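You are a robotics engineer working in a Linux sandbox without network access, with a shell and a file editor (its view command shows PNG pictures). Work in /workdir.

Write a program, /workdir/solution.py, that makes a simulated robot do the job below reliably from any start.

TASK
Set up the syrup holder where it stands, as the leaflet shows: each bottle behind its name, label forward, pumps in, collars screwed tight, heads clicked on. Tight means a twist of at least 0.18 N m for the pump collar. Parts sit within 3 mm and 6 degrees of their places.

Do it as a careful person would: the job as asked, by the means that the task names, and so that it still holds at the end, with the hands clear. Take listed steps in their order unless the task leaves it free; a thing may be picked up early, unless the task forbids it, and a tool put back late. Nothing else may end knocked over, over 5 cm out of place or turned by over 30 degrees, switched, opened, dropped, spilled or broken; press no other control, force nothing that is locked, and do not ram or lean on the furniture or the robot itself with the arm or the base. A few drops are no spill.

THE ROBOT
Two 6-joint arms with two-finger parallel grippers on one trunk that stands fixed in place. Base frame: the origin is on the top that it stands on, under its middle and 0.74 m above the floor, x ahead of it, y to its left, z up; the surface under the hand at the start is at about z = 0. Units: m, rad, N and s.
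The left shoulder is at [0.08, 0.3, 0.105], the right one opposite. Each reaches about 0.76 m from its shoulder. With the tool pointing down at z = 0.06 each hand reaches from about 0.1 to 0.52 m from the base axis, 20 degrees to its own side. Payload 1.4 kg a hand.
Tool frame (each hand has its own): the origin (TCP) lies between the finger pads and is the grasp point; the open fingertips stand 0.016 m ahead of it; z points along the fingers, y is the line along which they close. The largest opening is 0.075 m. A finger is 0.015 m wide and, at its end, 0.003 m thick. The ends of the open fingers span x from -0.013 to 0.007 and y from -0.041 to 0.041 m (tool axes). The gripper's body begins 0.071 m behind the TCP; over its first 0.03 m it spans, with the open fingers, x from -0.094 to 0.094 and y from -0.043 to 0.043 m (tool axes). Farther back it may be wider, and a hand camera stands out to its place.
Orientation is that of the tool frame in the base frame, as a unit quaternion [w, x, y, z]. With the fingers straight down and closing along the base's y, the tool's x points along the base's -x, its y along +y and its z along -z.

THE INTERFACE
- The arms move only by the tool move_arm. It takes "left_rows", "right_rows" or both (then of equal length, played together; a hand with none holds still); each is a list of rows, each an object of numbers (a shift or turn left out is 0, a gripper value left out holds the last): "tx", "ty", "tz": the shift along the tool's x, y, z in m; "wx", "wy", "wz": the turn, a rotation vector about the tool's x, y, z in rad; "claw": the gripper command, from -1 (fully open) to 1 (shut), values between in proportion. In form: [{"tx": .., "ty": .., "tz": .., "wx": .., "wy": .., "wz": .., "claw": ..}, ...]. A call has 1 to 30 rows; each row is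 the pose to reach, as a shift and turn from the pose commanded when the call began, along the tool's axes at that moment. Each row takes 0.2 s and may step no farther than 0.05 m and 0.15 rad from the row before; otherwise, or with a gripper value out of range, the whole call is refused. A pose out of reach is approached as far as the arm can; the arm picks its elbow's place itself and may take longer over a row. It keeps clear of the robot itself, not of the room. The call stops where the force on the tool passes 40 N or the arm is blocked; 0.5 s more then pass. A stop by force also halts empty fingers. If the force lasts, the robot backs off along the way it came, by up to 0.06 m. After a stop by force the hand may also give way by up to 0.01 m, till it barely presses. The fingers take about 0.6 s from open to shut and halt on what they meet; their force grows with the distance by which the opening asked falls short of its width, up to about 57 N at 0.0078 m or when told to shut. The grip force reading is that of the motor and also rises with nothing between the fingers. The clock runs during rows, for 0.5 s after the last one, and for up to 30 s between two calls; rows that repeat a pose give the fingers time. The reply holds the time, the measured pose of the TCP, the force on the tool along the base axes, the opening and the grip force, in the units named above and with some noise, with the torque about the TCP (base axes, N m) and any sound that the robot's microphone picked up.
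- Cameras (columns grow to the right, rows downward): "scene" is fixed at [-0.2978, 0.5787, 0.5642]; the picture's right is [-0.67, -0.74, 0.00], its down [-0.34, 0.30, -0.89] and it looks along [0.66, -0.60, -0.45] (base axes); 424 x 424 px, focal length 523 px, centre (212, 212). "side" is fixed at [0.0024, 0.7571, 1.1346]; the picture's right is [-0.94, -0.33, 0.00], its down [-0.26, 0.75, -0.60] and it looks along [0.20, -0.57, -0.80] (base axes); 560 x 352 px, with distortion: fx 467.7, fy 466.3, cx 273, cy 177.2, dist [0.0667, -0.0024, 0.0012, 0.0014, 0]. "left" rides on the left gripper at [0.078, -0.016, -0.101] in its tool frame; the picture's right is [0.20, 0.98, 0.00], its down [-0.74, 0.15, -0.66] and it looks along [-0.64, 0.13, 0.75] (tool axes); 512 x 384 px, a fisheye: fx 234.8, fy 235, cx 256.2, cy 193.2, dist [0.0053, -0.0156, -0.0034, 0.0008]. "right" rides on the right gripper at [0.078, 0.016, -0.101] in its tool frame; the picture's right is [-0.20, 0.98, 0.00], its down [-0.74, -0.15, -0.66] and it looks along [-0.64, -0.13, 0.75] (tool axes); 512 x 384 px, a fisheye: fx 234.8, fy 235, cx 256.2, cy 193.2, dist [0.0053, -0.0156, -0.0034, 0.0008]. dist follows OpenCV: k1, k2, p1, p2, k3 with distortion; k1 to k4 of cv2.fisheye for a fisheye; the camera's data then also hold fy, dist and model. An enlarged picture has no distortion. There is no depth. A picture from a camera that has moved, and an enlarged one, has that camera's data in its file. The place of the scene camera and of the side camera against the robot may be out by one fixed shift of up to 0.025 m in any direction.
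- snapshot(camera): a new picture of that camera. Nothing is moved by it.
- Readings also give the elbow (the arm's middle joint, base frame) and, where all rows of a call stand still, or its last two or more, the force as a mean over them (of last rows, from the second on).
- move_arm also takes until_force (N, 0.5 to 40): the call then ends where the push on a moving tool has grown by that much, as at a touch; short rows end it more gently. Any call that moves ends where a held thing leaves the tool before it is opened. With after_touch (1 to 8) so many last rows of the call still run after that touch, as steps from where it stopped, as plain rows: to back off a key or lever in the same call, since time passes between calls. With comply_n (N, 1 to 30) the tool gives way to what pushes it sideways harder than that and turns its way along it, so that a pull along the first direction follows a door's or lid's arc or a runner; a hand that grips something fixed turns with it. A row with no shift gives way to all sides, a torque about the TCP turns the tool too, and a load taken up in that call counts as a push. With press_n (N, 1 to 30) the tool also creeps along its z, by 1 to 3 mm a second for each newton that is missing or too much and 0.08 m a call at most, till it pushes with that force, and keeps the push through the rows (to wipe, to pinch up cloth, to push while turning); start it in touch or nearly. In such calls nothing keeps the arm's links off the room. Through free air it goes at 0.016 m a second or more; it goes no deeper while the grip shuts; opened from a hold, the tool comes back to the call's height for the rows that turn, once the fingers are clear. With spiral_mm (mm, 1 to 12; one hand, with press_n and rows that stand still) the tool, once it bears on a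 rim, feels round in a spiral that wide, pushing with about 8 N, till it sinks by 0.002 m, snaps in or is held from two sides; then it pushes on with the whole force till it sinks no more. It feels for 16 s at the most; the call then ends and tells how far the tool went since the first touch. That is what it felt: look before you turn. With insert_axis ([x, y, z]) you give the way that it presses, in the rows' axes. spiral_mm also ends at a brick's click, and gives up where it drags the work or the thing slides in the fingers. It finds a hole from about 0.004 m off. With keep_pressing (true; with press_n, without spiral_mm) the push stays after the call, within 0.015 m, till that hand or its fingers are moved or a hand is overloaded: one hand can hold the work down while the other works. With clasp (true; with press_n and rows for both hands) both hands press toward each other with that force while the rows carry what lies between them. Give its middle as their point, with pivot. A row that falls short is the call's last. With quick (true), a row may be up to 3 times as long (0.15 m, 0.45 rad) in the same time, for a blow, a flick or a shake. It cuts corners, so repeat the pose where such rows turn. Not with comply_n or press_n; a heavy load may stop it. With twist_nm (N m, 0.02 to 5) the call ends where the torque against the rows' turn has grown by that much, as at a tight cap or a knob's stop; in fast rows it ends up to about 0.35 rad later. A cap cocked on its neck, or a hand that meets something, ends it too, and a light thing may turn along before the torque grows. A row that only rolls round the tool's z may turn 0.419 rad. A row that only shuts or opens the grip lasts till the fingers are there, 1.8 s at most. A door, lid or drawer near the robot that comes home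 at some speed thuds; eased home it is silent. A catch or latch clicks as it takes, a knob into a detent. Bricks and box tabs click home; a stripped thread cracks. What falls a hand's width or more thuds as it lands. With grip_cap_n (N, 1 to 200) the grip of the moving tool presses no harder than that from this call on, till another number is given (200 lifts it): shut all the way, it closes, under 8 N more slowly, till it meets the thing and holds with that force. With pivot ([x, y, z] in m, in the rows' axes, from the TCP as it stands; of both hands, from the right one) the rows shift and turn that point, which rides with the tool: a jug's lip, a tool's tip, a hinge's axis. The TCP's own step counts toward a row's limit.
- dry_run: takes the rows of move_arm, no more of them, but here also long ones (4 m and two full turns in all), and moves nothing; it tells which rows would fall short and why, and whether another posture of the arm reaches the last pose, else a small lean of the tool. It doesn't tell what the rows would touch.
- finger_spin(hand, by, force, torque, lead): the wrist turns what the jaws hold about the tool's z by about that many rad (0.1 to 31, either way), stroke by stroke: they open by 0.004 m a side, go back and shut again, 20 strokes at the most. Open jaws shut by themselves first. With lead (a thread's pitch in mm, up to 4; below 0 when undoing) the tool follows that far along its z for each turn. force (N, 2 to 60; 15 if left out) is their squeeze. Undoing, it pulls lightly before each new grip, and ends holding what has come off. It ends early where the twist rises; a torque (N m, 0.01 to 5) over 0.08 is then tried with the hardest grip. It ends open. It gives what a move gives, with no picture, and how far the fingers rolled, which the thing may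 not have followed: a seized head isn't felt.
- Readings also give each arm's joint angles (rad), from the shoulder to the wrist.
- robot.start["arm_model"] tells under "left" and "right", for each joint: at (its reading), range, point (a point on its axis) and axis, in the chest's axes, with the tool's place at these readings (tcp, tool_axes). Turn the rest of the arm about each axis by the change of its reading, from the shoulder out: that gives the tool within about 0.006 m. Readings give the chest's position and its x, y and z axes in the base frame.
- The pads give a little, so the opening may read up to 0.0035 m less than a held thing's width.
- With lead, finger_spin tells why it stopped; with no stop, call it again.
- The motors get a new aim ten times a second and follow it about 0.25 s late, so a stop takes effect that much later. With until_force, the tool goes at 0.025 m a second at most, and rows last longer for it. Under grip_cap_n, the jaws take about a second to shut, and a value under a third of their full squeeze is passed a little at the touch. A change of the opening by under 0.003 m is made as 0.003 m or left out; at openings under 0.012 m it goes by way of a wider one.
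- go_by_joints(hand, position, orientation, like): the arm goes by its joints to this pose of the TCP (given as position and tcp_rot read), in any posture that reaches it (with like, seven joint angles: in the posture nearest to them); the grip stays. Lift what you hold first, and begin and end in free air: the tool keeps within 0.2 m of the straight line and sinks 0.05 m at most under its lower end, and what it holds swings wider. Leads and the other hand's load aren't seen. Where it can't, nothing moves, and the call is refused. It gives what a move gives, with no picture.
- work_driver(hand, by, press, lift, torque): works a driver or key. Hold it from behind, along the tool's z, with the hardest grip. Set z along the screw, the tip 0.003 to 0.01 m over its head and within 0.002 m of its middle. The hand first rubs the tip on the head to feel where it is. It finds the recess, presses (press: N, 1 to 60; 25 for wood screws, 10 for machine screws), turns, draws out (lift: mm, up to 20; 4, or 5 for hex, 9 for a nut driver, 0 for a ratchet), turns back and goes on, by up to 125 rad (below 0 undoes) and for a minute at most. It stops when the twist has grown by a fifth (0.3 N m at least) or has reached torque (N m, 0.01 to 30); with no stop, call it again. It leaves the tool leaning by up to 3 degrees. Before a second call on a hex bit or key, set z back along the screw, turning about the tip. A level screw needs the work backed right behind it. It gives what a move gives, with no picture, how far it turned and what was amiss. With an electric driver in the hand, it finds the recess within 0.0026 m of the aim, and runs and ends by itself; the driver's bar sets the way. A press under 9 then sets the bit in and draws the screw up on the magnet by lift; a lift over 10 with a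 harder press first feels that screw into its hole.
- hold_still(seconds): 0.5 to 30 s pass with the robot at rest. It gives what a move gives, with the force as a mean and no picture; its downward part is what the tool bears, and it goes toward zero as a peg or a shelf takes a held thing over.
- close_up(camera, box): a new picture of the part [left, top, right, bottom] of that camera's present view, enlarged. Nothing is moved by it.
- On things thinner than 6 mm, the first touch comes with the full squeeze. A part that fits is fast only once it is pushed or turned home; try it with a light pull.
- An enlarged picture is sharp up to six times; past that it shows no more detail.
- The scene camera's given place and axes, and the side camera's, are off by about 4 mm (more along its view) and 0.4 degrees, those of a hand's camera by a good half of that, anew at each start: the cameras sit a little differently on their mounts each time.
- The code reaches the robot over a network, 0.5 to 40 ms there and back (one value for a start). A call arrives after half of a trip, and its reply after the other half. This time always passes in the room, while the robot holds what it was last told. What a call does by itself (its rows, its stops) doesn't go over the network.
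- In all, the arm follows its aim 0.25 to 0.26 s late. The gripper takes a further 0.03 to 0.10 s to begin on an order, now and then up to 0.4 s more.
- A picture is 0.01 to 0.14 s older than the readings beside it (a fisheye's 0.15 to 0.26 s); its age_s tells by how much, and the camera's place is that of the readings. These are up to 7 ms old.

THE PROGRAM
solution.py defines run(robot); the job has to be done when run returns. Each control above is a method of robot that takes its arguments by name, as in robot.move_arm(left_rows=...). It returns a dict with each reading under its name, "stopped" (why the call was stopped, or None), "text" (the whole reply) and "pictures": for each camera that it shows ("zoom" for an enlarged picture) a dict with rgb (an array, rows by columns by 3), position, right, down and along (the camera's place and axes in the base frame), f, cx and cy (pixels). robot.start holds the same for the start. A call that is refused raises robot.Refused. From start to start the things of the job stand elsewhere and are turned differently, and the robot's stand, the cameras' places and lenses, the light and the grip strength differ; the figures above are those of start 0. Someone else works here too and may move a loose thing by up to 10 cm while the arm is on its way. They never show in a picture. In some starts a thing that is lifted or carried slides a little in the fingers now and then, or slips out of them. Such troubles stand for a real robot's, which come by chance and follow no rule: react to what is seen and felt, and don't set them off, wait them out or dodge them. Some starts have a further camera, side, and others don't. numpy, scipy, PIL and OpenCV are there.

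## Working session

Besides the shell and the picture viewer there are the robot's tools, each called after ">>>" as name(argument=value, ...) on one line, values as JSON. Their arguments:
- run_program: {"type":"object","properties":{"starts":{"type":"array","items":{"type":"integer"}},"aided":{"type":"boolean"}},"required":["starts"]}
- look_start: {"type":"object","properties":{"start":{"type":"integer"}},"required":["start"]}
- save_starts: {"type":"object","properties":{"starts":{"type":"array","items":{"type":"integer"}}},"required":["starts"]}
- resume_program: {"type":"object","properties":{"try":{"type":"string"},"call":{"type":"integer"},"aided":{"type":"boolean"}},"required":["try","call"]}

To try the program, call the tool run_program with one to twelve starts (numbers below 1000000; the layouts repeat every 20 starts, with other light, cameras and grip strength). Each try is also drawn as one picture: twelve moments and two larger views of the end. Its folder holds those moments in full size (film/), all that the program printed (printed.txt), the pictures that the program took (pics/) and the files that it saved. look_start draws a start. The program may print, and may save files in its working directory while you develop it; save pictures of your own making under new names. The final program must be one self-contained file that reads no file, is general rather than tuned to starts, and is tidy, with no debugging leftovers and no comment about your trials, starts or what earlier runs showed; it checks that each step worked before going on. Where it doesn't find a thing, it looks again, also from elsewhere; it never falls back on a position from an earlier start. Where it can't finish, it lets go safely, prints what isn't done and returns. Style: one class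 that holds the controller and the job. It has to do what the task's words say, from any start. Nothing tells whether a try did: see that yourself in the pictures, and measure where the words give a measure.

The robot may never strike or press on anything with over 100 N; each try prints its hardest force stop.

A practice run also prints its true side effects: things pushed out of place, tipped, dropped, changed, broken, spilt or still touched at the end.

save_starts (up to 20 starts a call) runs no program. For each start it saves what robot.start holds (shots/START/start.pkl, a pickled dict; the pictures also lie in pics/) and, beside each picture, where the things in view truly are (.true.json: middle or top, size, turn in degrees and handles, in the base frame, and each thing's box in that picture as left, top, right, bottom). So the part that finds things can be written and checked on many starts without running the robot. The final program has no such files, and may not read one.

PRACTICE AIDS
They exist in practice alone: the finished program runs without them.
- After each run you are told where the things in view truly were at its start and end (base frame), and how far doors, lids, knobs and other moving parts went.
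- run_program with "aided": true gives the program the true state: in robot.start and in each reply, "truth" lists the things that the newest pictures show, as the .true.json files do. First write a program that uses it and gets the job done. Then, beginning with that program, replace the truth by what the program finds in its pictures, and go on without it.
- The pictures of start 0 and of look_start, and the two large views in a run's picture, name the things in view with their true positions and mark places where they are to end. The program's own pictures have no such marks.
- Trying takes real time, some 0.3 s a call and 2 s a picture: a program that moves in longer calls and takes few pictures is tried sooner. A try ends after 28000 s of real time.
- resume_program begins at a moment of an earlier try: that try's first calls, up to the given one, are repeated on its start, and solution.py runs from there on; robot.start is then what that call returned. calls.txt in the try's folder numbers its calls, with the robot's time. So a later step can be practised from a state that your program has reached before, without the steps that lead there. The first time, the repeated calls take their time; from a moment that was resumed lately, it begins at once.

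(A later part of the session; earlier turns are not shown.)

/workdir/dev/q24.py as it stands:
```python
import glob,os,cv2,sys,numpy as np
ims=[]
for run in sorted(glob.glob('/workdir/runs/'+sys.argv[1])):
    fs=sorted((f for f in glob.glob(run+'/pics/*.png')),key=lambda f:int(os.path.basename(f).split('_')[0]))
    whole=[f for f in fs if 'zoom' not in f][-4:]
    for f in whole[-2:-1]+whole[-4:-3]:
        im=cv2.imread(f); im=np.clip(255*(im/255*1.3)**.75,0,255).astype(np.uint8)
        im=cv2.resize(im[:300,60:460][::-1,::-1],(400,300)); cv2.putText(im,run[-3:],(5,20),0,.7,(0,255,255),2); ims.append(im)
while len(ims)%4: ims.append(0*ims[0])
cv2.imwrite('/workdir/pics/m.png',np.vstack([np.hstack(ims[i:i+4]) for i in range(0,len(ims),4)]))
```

>>> run_program(starts=[320,321,322,323,324,325,326,327,328,329])

```text
start 320: the program ran to its end; ended at 968 s after 684 calls; force stops 0; side effects: none; picture: runs/045_start320/film.png
truly, at the start (base frame, m): vanilla syrup bottle middle [0.417, 0.21, 0.073], turned 83.0 degrees; syrup pump middle [0.425, 0.038, 0.094], turned -90.0 degrees; caramel syrup bottle middle [0.405, 0.098, 0.073], turned 169.0 degrees; syrup pump middle [0.425, -0.027, 0.094], turned -90.0 degrees; mint syrup bottle middle [0.42, 0.29, 0.073], turned -90.0 degrees; syrup pump middle [0.425, -0.092, 0.094], turned -90.0 degrees; pump collar middle [0.223, 0.285, 0.017], turned 90.0 degrees; pump head middle [0.211, -0.079, 0.019], turned -134.0 degrees; pump collar middle [0.291, 0.285, 0.017], turned 90.0 degrees; pump head middle [0.282, -0.086, 0.019], turned 0.0 degrees; pump collar middle [0.353, 0.285, 0.017], turned 90.0 degrees; pump head middle [0.344, -0.086, 0.019], turned 0.0 degrees; syrup leaflet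 middle [0.586, -0.38, 0.133], turned -94.0 degrees; small drying board middle [0.335, 0.1, 0.067], turned -90.0 degrees; syrup holder middle [0.265, 0.1, 0.025], turned -90.0 degrees; teal t-shirt middle [0.306, -0.637, 0.037], its own corners (two of the hem, then the upper outer ends) [[0.29, -0.655, 0.005], [0.299, -0.604, 0.006], [0.27, -0.549, 0.005], [0.356, -0.682, 0.005]], the middle of its top edge [0.303, -0.609, 0.068], 18% lying open
truly, at the end (base frame, m): vanilla syrup bottle middle [0.266, 0.175, 0.081], turned -92.0 degrees; syrup pump middle [0.266, 0.175, 0.106], turned -55.0 degrees; caramel syrup bottle middle [0.265, 0.1, 0.081], turned -93.0 degrees; syrup pump middle [0.266, 0.099, 0.106], turned -52.0 degrees; mint syrup bottle middle [0.265, 0.025, 0.081], turned -93.0 degrees; syrup pump middle [0.266, 0.025, 0.106], turned -103.0 degrees; pump collar middle [0.266, 0.175, 0.143], turned 129.0 degrees; pump head middle [0.25, 0.176, 0.186], turned -92.0 degrees; pump collar middle [0.265, 0.025, 0.143], turned 82.0 degrees; pump head middle [0.25, 0.1, 0.186], turned -92.0 degrees; pump collar middle [0.265, 0.1, 0.143], turned 75.0 degrees; pump head middle [0.25, 0.025, 0.186], turned -90.0 degrees; syrup holder middle [0.265, 0.1, 0.025], turned -90.0 degrees; small drying board middle [0.335, 0.1, 0.067], turned -90.0 degrees; syrup leaflet middle [0.586, -0.38, 0.133], turned -94.0 degrees; teal t-shirt middle [0.306, -0.637, 0.037], its own corners (two of the hem, then the upper outer ends) [[0.29, -0.655, 0.005], [0.299, -0.604, 0.006], [0.27, -0.549, 0.005], [0.356, -0.682, 0.005]], the middle of its top edge [0.303, -0.609, 0.068], 18% lying open

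start 321: the program ran to its end; ended at 1033 s after 744 calls; force stops 0; side effects: none; picture: runs/045_start321/film.png
truly, at the start (base frame, m): vanilla syrup bottle middle [0.431, 0.15, 0.073], turned -90.0 degrees; syrup pump middle [0.425, -0.012, 0.094], turned -90.0 degrees; caramel syrup bottle middle [0.439, 0.067, 0.073], turned -18.0 degrees; syrup pump middle [0.425, -0.077, 0.094], turned -90.0 degrees; mint syrup bottle middle [0.436, 0.24, 0.073], turned 130.0 degrees; syrup pump middle [0.425, -0.142, 0.094], turned -90.0 degrees; pump collar middle [0.214, 0.246, 0.017], turned 165.0 degrees; pump head middle [0.219, -0.116, 0.019], turned 9.0 degrees; pump collar middle [0.291, 0.235, 0.017], turned 90.0 degrees; pump head middle [0.282, -0.136, 0.019], turned 0.0 degrees; pump collar middle [0.353, 0.235, 0.017], turned 90.0 degrees; pump head middle [0.344, -0.136, 0.019], turned 0.0 degrees; syrup leaflet middle [0.599, -0.322, 0.133], turned -90.0 degrees; small drying board middle [0.335, 0.05, 0.067], turned -90.0 degrees; syrup holder middle [0.265, 0.05, 0.025], turned -90.0 degrees; teal t-shirt middle [0.306, -0.687, 0.037], its own corners (two of the hem, then the upper outer ends) [[0.29, -0.705, 0.005], [0.299, -0.654, 0.006], [0.27, -0.599, 0.005], [0.356, -0.732, 0.005]], the middle of its top edge [0.303, -0.659, 0.068], 18% lying open
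truly, at the end (base frame, m): vanilla syrup bottle middle [0.265, 0.125, 0.081], turned -93.0 degrees; syrup pump middle [0.265, 0.125, 0.106], turned -51.0 degrees; caramel syrup bottle middle [0.265, 0.05, 0.081], turned -93.0 degrees; syrup pump middle [0.265, -0.025, 0.106], turned -61.0 degrees; mint syrup bottle middle [0.265, -0.025, 0.081], turned -93.0 degrees; syrup pump middle [0.266, 0.05, 0.106], turned -102.0 degrees; pump collar middle [0.265, 0.125, 0.143], turned -158.0 degrees; pump head middle [0.25, 0.05, 0.186], turned -91.0 degrees; pump collar middle [0.265, -0.025, 0.143], turned 87.0 degrees; pump head middle [0.249, 0.125, 0.186], turned -91.0 degrees; pump collar middle [0.265, 0.05, 0.143], turned 79.0 degrees; pump head middle [0.25, -0.025, 0.186], turned -91.0 degrees; syrup holder middle [0.265, 0.05, 0.025], turned -90.0 degrees; syrup leaflet middle [0.599, -0.322, 0.133], turned -90.0 degrees; small drying board middle [0.335, 0.05, 0.067], turned -90.0 degrees; teal t-shirt middle [0.306, -0.687, 0.037], its own corners (two of the hem, then the upper outer ends) [[0.29, -0.705, 0.005], [0.299, -0.654, 0.006], [0.27, -0.599, 0.005], [0.356, -0.732, 0.005]], the middle of its top edge [0.303, -0.659, 0.068], 18% lying open

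start 322: the program ran to its end; ended at 963 s after 694 calls; force stops 0; side effects: none; picture: runs/045_start322/film.png
truly, at the start (base frame, m): vanilla syrup bottle middle [0.42, 0.102, 0.073], turned -90.0 degrees; syrup pump middle [0.425, -0.062, 0.094], turned -90.0 degrees; caramel syrup bottle middle [0.42, 0.014, 0.073], turned -90.0 degrees; syrup pump middle [0.425, -0.127, 0.094], turned -90.0 degrees; mint syrup bottle middle [0.42, 0.19, 0.073], turned -90.0 degrees; syrup pump middle [0.425, -0.192, 0.094], turned -90.0 degrees; pump collar middle [0.223, 0.185, 0.017], turned 90.0 degrees; pump head middle [0.202, -0.175, 0.019], turned 0.0 degrees; pump collar middle [0.291, 0.185, 0.017], turned 90.0 degrees; pump head middle [0.273, -0.16, 0.019], turned 115.0 degrees; pump collar middle [0.353, 0.185, 0.017], turned 90.0 degrees; pump head middle [0.344, -0.186, 0.019], turned 0.0 degrees; syrup leaflet middle [0.601, -0.436, 0.133], turned -91.0 degrees; small drying board middle [0.335, 0.0, 0.067], turned -90.0 degrees; syrup holder middle [0.265, 0.0, 0.025], turned -90.0 degrees; yellow bar cloth middle [0.321, 0.699, 0.023], its own corners [[0.331, 0.802, 0.012], [0.331, 0.694, 0.005], [0.335, 0.575, 0.038], [0.234, 0.734, 0.005]], 33% lying open
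truly, at the end (base frame, m): vanilla syrup bottle middle [0.265, 0.075, 0.081], turned -92.0 degrees; syrup pump middle [0.266, -0.075, 0.106], turned -71.0 degrees; caramel syrup bottle middle [0.265, 0.0, 0.081], turned -88.0 degrees; syrup pump middle [0.265, -0.001, 0.106], turned -99.0 degrees; mint syrup bottle middle [0.265, -0.075, 0.081], turned -92.0 degrees; syrup pump middle [0.266, 0.076, 0.106], turned -34.0 degrees; pump collar middle [0.265, -0.075, 0.143], turned 125.0 degrees; pump head middle [0.25, 0.076, 0.186], turned -91.0 degrees; pump collar middle [0.265, 0.0, 0.143], turned 111.0 degrees; pump head middle [0.25, -0.001, 0.186], turned -89.0 degrees; pump collar middle [0.265, 0.075, 0.143], turned 79.0 degrees; pump head middle [0.25, -0.074, 0.186], turned -92.0 degrees; syrup leaflet middle [0.601, -0.436, 0.133], turned -91.0 degrees; syrup holder middle [0.265, 0.0, 0.025], turned -90.0 degrees; small drying board middle [0.335, 0.0, 0.067], turned -90.0 degrees; teal t-shirt middle [0.306, -0.737, 0.037], its own corners (two of the hem, then the upper outer ends) [[0.29, -0.755, 0.005], [0.299, -0.704, 0.006], [0.27, -0.649, 0.005], [0.356, -0.782, 0.005]], the middle of its top edge [0.303, -0.709, 0.068], 18% lying open

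start 323: the program ran to its end; ended at 936 s after 686 calls; force stops 0; side effects: none; picture: runs/045_start323/film.png
truly, at the start (base frame, m): vanilla syrup bottle middle [0.42, 0.102, 0.073], turned -90.0 degrees; syrup pump middle [0.425, -0.062, 0.094], turned -90.0 degrees; caramel syrup bottle middle [0.437, 0.007, 0.073], turned -69.0 degrees; syrup pump middle [0.425, -0.127, 0.094], turned -90.0 degrees; mint syrup bottle middle [0.438, 0.21, 0.073], turned -99.0 degrees; syrup pump middle [0.425, -0.192, 0.094], turned -90.0 degrees; pump collar middle [0.223, 0.185, 0.017], turned 90.0 degrees; pump head middle [0.22, -0.186, 0.019], turned 0.0 degrees; pump collar middle [0.291, 0.185, 0.017], turned 90.0 degrees; pump head middle [0.282, -0.186, 0.019], turned 0.0 degrees; pump collar middle [0.353, 0.185, 0.017], turned 90.0 degrees; pump head middle [0.344, -0.186, 0.019], turned 0.0 degrees; syrup leaflet middle [0.566, -0.487, 0.133], turned -95.0 degrees; small drying board middle [0.335, 0.0, 0.067], turned -90.0 degrees; syrup holder middle [0.265, 0.0, 0.025], turned -90.0 degrees; yellow bar cloth middle [0.321, 0.699, 0.023], its own corners [[0.331, 0.802, 0.012], [0.331, 0.694, 0.005], [0.335, 0.575, 0.038], [0.234, 0.734, 0.005]], 33% lying open
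truly, at the end (base frame, m): vanilla syrup bottle middle [0.265, 0.075, 0.081], turned -93.0 degrees; syrup pump middle [0.265, -0.074, 0.106], turned -72.0 degrees; caramel syrup bottle middle [0.265, 0.0, 0.081], turned -92.0 degrees; syrup pump middle [0.265, 0.0, 0.106], turned -63.0 degrees; mint syrup bottle middle [0.265, -0.075, 0.081], turned -92.0 degrees; syrup pump middle [0.265, 0.075, 0.106], turned -24.0 degrees; pump collar middle [0.265, -0.075, 0.143], turned 139.0 degrees; pump head middle [0.25, 0.075, 0.186], turned -91.0 degrees; pump collar middle [0.265, 0.0, 0.143], turned 78.0 degrees; pump head middle [0.25, 0.001, 0.186], turned -92.0 degrees; pump collar middle [0.265, 0.075, 0.143], turned 65.0 degrees; pump head middle [0.25, -0.074, 0.186], turned -90.0 degrees; syrup leaflet middle [0.566, -0.487, 0.133], turned -95.0 degrees; syrup holder middle [0.265, 0.0, 0.025], turned -90.0 degrees; small drying board middle [0.335, 0.0, 0.067], turned -90.0 degrees; yellow bar cloth middle [0.321, 0.699, 0.023], its own corners [[0.331, 0.802, 0.012], [0.331, 0.694, 0.005], [0.335, 0.575, 0.038], [0.234, 0.734, 0.005]], 33% lying open

start 324: the program ran to its end; ended at 991 s after 728 calls; force stops 0; side effects: none; picture: runs/045_start324/film.png
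truly, at the start (base frame, m): vanilla syrup bottle middle [0.42, 0.102, 0.073], turned -90.0 degrees; syrup pump middle [0.425, -0.062, 0.094], turned -90.0 degrees; caramel syrup bottle middle [0.407, 0.001, 0.073], turned -123.0 degrees; syrup pump middle [0.425, -0.127, 0.094], turned -90.0 degrees; mint syrup bottle middle [0.431, 0.18, 0.073], turned 64.0 degrees; syrup pump middle [0.425, -0.192, 0.094], turned -90.0 degrees; pump collar middle [0.223, 0.185, 0.017], turned 90.0 degrees; pump head middle [0.22, -0.186, 0.019], turned 0.0 degrees; pump collar middle [0.291, 0.185, 0.017], turned 90.0 degrees; pump head middle [0.282, -0.186, 0.019], turned 0.0 degrees; pump collar middle [0.353, 0.185, 0.017], turned 90.0 degrees; pump head middle [0.34, -0.185, 0.019], turned -92.0 degrees; syrup leaflet middle [0.586, -0.487, 0.133], turned -94.0 degrees; small drying board middle [0.335, 0.0, 0.067], turned -90.0 degrees; syrup holder middle [0.265, 0.0, 0.025], turned -90.0 degrees; yellow bar cloth middle [0.321, 0.699, 0.023], its own corners [[0.331, 0.802, 0.012], [0.331, 0.694, 0.005], [0.335, 0.575, 0.038], [0.234, 0.734, 0.005]], 33% lying open
truly, at the end (base frame, m): vanilla syrup bottle middle [0.265, 0.075, 0.081], turned -93.0 degrees; syrup pump middle [0.265, -0.074, 0.106], turned -103.0 degrees; caramel syrup bottle middle [0.265, 0.0, 0.081], turned -92.0 degrees; syrup pump middle [0.265, 0.0, 0.106], turned -82.0 degrees; mint syrup bottle middle [0.265, -0.075, 0.081], turned -93.0 degrees; syrup pump middle [0.265, 0.074, 0.106], turned -35.0 degrees; pump collar middle [0.265, -0.075, 0.143], turned 137.0 degrees; pump head middle [0.249, 0.074, 0.186], turned -90.0 degrees; pump collar middle [0.265, 0.0, 0.143], turned 49.0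 degrees; pump head middle [0.249, 0.0, 0.186], turned -91.0 degrees; pump collar middle [0.265, 0.075, 0.143], turned 74.0 degrees; pump head middle [0.25, -0.073, 0.186], turned -93.0 degrees; syrup leaflet middle [0.586, -0.487, 0.133], turned -94.0 degrees; small drying board middle [0.335, 0.0, 0.067], turned -90.0 degrees; syrup holder middle [0.265, 0.0, 0.025], turned -90.0 degrees; yellow bar cloth middle [0.321, 0.699, 0.023], its own corners [[0.331, 0.802, 0.012], [0.331, 0.694, 0.005], [0.335, 0.575, 0.038], [0.234, 0.734, 0.005]], 33% lying open

start 325: the program ran to its end; ended at 982 s after 690 calls; force stops 0; side effects: none; picture: runs/045_start325/film.png
truly, at the start (base frame, m): vanilla syrup bottle middle [0.4, 0.106, 0.073], turned -177.0 degrees; syrup pump middle [0.425, -0.062, 0.094], turned -90.0 degrees; caramel syrup bottle middle [0.42, 0.014, 0.073], turned -90.0 degrees; syrup pump middle [0.425, -0.127, 0.094], turned -90.0 degrees; mint syrup bottle middle [0.42, 0.19, 0.073], turned -90.0 degrees; syrup pump middle [0.425, -0.192, 0.094], turned -90.0 degrees; pump collar middle [0.223, 0.185, 0.017], turned 90.0 degrees; pump head middle [0.194, -0.161, 0.019], turned -82.0 degrees; pump collar middle [0.291, 0.185, 0.017], turned 90.0 degrees; pump head middle [0.282, -0.186, 0.019], turned 0.0 degrees; pump collar middle [0.353, 0.185, 0.017], turned 90.0 degrees; pump head middle [0.361, -0.166, 0.019], turned 18.0 degrees; syrup leaflet middle [0.546, -0.459, 0.133], turned -90.0 degrees; small drying board middle [0.335, 0.0, 0.067], turned -90.0 degrees; syrup holder middle [0.265, 0.0, 0.025], turned -90.0 degrees; yellow bar cloth middle [0.321, 0.699, 0.023], its own corners [[0.331, 0.802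, 0.012], [0.331, 0.694, 0.005], [0.335, 0.575, 0.038], [0.234, 0.734, 0.005]], 33% lying open
truly, at the end (base frame, m): vanilla syrup bottle middle [0.266, 0.076, 0.081], turned -92.0 degrees; syrup pump middle [0.265, -0.075, 0.106], turned -63.0 degrees; caramel syrup bottle middle [0.265, 0.0, 0.081], turned -93.0 degrees; syrup pump middle [0.266, 0.0, 0.106], turned -54.0 degrees; mint syrup bottle middle [0.265, -0.075, 0.081], turned -93.0 degrees; syrup pump middle [0.265, 0.076, 0.106], turned -71.0 degrees; pump collar middle [0.265, -0.075, 0.143], turned 128.0 degrees; pump head middle [0.25, 0.0, 0.186], turned -90.0 degrees; pump collar middle [0.265, 0.0, 0.143], turned 40.0 degrees; pump head middle [0.25, 0.076, 0.186], turned -91.0 degrees; pump collar middle [0.266, 0.076, 0.143], turned 71.0 degrees; pump head middle [0.25, -0.075, 0.186], turned -91.0 degrees; syrup leaflet middle [0.546, -0.459, 0.133], turned -90.0 degrees; syrup holder middle [0.265, 0.0, 0.025], turned -90.0 degrees; small drying board middle [0.335, 0.0, 0.067], turned -90.0 degrees; yellow bar cloth middle [0.321, 0.699, 0.023], its own corners [[0.331, 0.802, 0.012], [0.331, 0.694, 0.005], [0.335, 0.575, 0.038], [0.234, 0.734, 0.005]], 33% lying open

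start 326: the program ran to its end; ended at 1075 s after 743 calls; force stops 0; side effects: none; picture: runs/045_start326/film.png
truly, at the start (base frame, m): vanilla syrup bottle middle [0.42, 0.102, 0.073], turned -90.0 degrees; syrup pump middle [0.425, -0.062, 0.094], turned -90.0 degrees; caramel syrup bottle middle [0.401, 0.015, 0.073], turned 139.0 degrees; syrup pump middle [0.425, -0.127, 0.094], turned -90.0 degrees; mint syrup bottle middle [0.42, 0.19, 0.073], turned -90.0 degrees; syrup pump middle [0.425, -0.192, 0.094], turned -90.0 degrees; pump collar middle [0.223, 0.185, 0.017], turned 90.0 degrees; pump head middle [0.22, -0.186, 0.019], turned 0.0 degrees; pump collar middle [0.291, 0.185, 0.017], turned 90.0 degrees; pump head middle [0.282, -0.186, 0.019], turned 0.0 degrees; pump collar middle [0.353, 0.185, 0.017], turned 90.0 degrees; pump head middle [0.351, -0.168, 0.019], turned -25.0 degrees; syrup leaflet middle [0.581, -0.456, 0.133], turned -90.0 degrees; small drying board middle [0.335, 0.0, 0.067], turned -90.0 degrees; syrup holder middle [0.265, 0.0, 0.025], turned -90.0 degrees; yellow bar cloth middle [0.321, 0.699, 0.023], its own corners [[0.331, 0.802, 0.012], [0.331, 0.694, 0.005], [0.335, 0.575, 0.038], [0.234, 0.734, 0.005]], 33% lying open
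truly, at the end (base frame, m): vanilla syrup bottle middle [0.265, 0.075, 0.081], turned -93.0 degrees; syrup pump middle [0.266, -0.074, 0.106], turned -105.0 degrees; caramel syrup bottle middle [0.265, 0.0, 0.081], turned -92.0 degrees; syrup pump middle [0.266, 0.0, 0.106], turned -103.0 degrees; mint syrup bottle middle [0.265, -0.075, 0.081], turned -92.0 degrees; syrup pump middle [0.266, 0.075, 0.106], turned -81.0 degrees; pump collar middle [0.265, -0.075, 0.143], turned 142.0 degrees; pump head middle [0.251, 0.076, 0.186], turned -92.0 degrees; pump collar middle [0.265, 0.0, 0.143], turned 50.0 degrees; pump head middle [0.251, 0.0, 0.186], turned -91.0 degrees; pump collar middle [0.265, 0.075, 0.143], turned 82.0 degrees; pump head middle [0.25, -0.074, 0.186], turned -90.0 degrees; syrup leaflet middle [0.581, -0.456, 0.133], turned -90.0 degrees; syrup holder middle [0.265, 0.0, 0.025], turned -90.0 degrees; small drying board middle [0.335, 0.0, 0.067], turned -90.0 degrees; yellow bar cloth middle [0.321, 0.699, 0.023], its own corners [[0.331, 0.802, 0.012], [0.331, 0.694, 0.005], [0.335, 0.575, 0.038], [0.234, 0.734, 0.005]], 33% lying open

start 327: the program ran to its end; ended at 865 s after 603 calls; force stops 0; side effects: none; picture: runs/045_start327/film.png
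truly, at the start (base frame, m): vanilla syrup bottle middle [0.42, 0.102, 0.073], turned -90.0 degrees; syrup pump middle [0.425, -0.062, 0.094], turned -90.0 degrees; caramel syrup bottle middle [0.42, 0.014, 0.073], turned -90.0 degrees; syrup pump middle [0.425, -0.127, 0.094], turned -90.0 degrees; mint syrup bottle middle [0.42, 0.19, 0.073], turned -90.0 degrees; syrup pump middle [0.425, -0.192, 0.094], turned -90.0 degrees; pump collar middle [0.214, 0.165, 0.017], turned -154.0 degrees; pump head middle [0.22, -0.186, 0.019], turned 0.0 degrees; pump collar middle [0.291, 0.185, 0.017], turned 90.0 degrees; pump head middle [0.282, -0.186, 0.019], turned 0.0 degrees; pump collar middle [0.353, 0.185, 0.017], turned 90.0 degrees; pump head middle [0.344, -0.186, 0.019], turned 0.0 degrees; syrup leaflet middle [0.566, -0.457, 0.133], turned -91.0 degrees; small drying board middle [0.335, 0.0, 0.067], turned -90.0 degrees; syrup holder middle [0.265, 0.0, 0.025], turned -90.0 degrees; yellow bar cloth middle [0.321, 0.699, 0.023], its own corners [[0.331, 0.802, 0.012], [0.331, 0.694, 0.005], [0.335, 0.575, 0.038], [0.234, 0.734, 0.005]], 33% lying open
truly, at the end (base frame, m): vanilla syrup bottle middle [0.266, 0.075, 0.081], turned -92.0 degrees; syrup pump middle [0.265, -0.074, 0.106], turned -109.0 degrees; caramel syrup bottle middle [0.265, 0.0, 0.081], turned -93.0 degrees; syrup pump middle [0.266, 0.075, 0.106], turned -42.0 degrees; mint syrup bottle middle [0.265, -0.075, 0.081], turned -92.0 degrees; syrup pump middle [0.265, 0.0, 0.106], turned -102.0 degrees; pump collar middle [0.265, -0.075, 0.143], turned 137.0 degrees; pump head middle [0.25, 0.076, 0.186], turned -92.0 degrees; pump collar middle [0.265, 0.0, 0.143], turned 82.0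 degrees; pump head middle [0.249, 0.001, 0.186], turned -92.0 degrees; pump collar middle [0.266, 0.075, 0.143], turned 70.0 degrees; pump head middle [0.25, -0.074, 0.186], turned -92.0 degrees; syrup leaflet middle [0.566, -0.457, 0.133], turned -91.0 degrees; syrup holder middle [0.265, 0.0, 0.025], turned -90.0 degrees; small drying board middle [0.335, 0.0, 0.067], turned -90.0 degrees; yellow bar cloth middle [0.321, 0.699, 0.023], its own corners [[0.331, 0.802, 0.012], [0.331, 0.694, 0.005], [0.335, 0.575, 0.038], [0.234, 0.734, 0.005]], 33% lying open

start 328: the program ran to its end; ended at 1098 s after 806 calls; force stops 0; side effects: none; picture: runs/045_start328/film.png
truly, at the start (base frame, m): vanilla syrup bottle middle [0.427, 0.111, 0.073], turned -139.0 degrees; syrup pump middle [0.425, -0.062, 0.094], turned -90.0 degrees; caramel syrup bottle middle [0.406, 0.016, 0.073], turned 110.0 degrees; syrup pump middle [0.425, -0.127, 0.094], turned -90.0 degrees; mint syrup bottle middle [0.42, 0.19, 0.073], turned -90.0 degrees; syrup pump middle [0.425, -0.192, 0.094], turned -90.0 degrees; pump collar middle [0.21, 0.18, 0.017], turned -26.0 degrees; pump head middle [0.22, -0.186, 0.019], turned 0.0 degrees; pump collar middle [0.291, 0.185, 0.017], turned 90.0 degrees; pump head middle [0.275, -0.173, 0.019], turned -174.0 degrees; pump collar middle [0.353, 0.185, 0.017], turned 90.0 degrees; pump head middle [0.344, -0.186, 0.019], turned 0.0 degrees; syrup leaflet middle [0.589, -0.463, 0.133], turned -94.0 degrees; small drying board middle [0.335, 0.0, 0.067], turned -90.0 degrees; syrup holder middle [0.265, 0.0, 0.025], turned -90.0 degrees; yellow bar cloth middle [0.321, 0.699, 0.023], its own corners [[0.331, 0.802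, 0.012], [0.331, 0.694, 0.005], [0.335, 0.575, 0.038], [0.234, 0.734, 0.005]], 33% lying open
truly, at the end (base frame, m): vanilla syrup bottle middle [0.265, 0.075, 0.081], turned -92.0 degrees; syrup pump middle [0.267, -0.075, 0.106], turned -103.0 degrees; caramel syrup bottle middle [0.265, 0.0, 0.081], turned -87.0 degrees; syrup pump middle [0.265, 0.0, 0.106], turned -88.0 degrees; mint syrup bottle middle [0.266, -0.076, 0.081], turned -91.0 degrees; syrup pump middle [0.265, 0.075, 0.106], turned -80.0 degrees; pump collar middle [0.266, -0.076, 0.143], turned 25.0 degrees; pump head middle [0.25, 0.076, 0.186], turned -91.0 degrees; pump collar middle [0.265, 0.0, 0.143], turned 108.0 degrees; pump head middle [0.25, 0.0, 0.186], turned -89.0 degrees; pump collar middle [0.265, 0.075, 0.143], turned 79.0 degrees; pump head middle [0.251, -0.075, 0.186], turned -90.0 degrees; syrup leaflet middle [0.589, -0.463, 0.133], turned -94.0 degrees; small drying board middle [0.335, 0.0, 0.067], turned -90.0 degrees; syrup holder middle [0.265, 0.0, 0.025], turned -90.0 degrees; yellow bar cloth middle [0.321, 0.699, 0.023], its own corners [[0.331, 0.802, 0.012], [0.331, 0.694, 0.005], [0.335, 0.575, 0.038], [0.234, 0.734, 0.005]], 33% lying open

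start 329: the program ran to its end; ended at 1222 s after 867 calls; force stops 0; side effects: none; picture: runs/045_start329/film.png
truly, at the start (base frame, m): vanilla syrup bottle middle [0.37, 0.152, 0.073], turned -90.0 degrees; syrup pump middle [0.375, -0.012, 0.094], turned -90.0 degrees; caramel syrup bottle middle [0.37, 0.064, 0.073], turned -90.0 degrees; syrup pump middle [0.375, -0.077, 0.094], turned -90.0 degrees; mint syrup bottle middle [0.381, 0.245, 0.073], turned 115.0 degrees; syrup pump middle [0.375, -0.142, 0.094], turned -90.0 degrees; pump collar middle [0.173, 0.235, 0.017], turned 90.0 degrees; pump head middle [0.162, -0.109, 0.019], turned 175.0 degrees; pump collar middle [0.241, 0.235, 0.017], turned 90.0 degrees; pump head middle [0.232, -0.136, 0.019], turned 0.0 degrees; pump collar middle [0.303, 0.235, 0.017], turned 90.0 degrees; pump head middle [0.315, -0.118, 0.019], turned 178.0 degrees; syrup leaflet middle [0.519, -0.426, 0.133], turned -91.0 degrees; syrup holder middle [0.215, 0.05, 0.025], turned -90.0 degrees; small drying board middle [0.285, 0.05, 0.067], turned -90.0 degrees; teal t-shirt middle [0.256, -0.687, 0.037], its own corners (two of the hem, then the upper outer ends) [[0.24, -0.705, 0.005], [0.249, -0.654, 0.006], [0.22, -0.599, 0.005], [0.306, -0.732, 0.005]], the middle of its top edge [0.253, -0.659, 0.068], 18% lying open
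truly, at the end (base frame, m): vanilla syrup bottle middle [0.215, 0.125, 0.081], turned -93.0 degrees; syrup pump middle [0.216, 0.051, 0.106], turned -66.0 degrees; caramel syrup bottle middle [0.215, 0.05, 0.081], turned -87.0 degrees; syrup pump middle [0.215, -0.024, 0.106], turned -123.0 degrees; mint syrup bottle middle [0.215, -0.025, 0.081], turned -93.0 degrees; syrup pump middle [0.215, 0.125, 0.106], turned -35.0 degrees; pump collar middle [0.215, 0.125, 0.143], turned 161.0 degrees; pump head middle [0.2, 0.05, 0.186], turned -89.0 degrees; pump collar middle [0.215, -0.025, 0.143], turned 115.0 degrees; pump head middle [0.2, 0.125, 0.186], turned -91.0 degrees; pump collar middle [0.215, 0.05, 0.143], turned 84.0 degrees; pump head middle [0.199, -0.024, 0.186], turned -91.0 degrees; syrup leaflet middle [0.519, -0.426, 0.133], turned -91.0 degrees; syrup holder middle [0.215, 0.05, 0.025], turned -90.0 degrees; small drying board middle [0.285, 0.05, 0.067], turned -90.0 degrees; teal t-shirt middle [0.256, -0.687, 0.037], its own corners (two of the hem, then the upper outer ends) [[0.24, -0.705, 0.005], [0.249, -0.654, 0.006], [0.22, -0.599, 0.005], [0.306, -0.732, 0.005]], the middle of its top edge [0.253, -0.659, 0.068], 18% lying open
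Trouble: the caramel slipped out.
```

```bash
cd /workdir; for d in runs/045_start32*; do echo "== $d"; cat $d/printed.txt | tail -5; done; cd dev; python q24.py '045_start32*'
```

```text
== runs/045_start320
== runs/045_start321
== runs/045_start322
== runs/045_start323
== runs/045_start324
== runs/045_start325
== runs/045_start326
== runs/045_start327
== runs/045_start328
== runs/045_start329
Trouble: the caramel slipped out.
```

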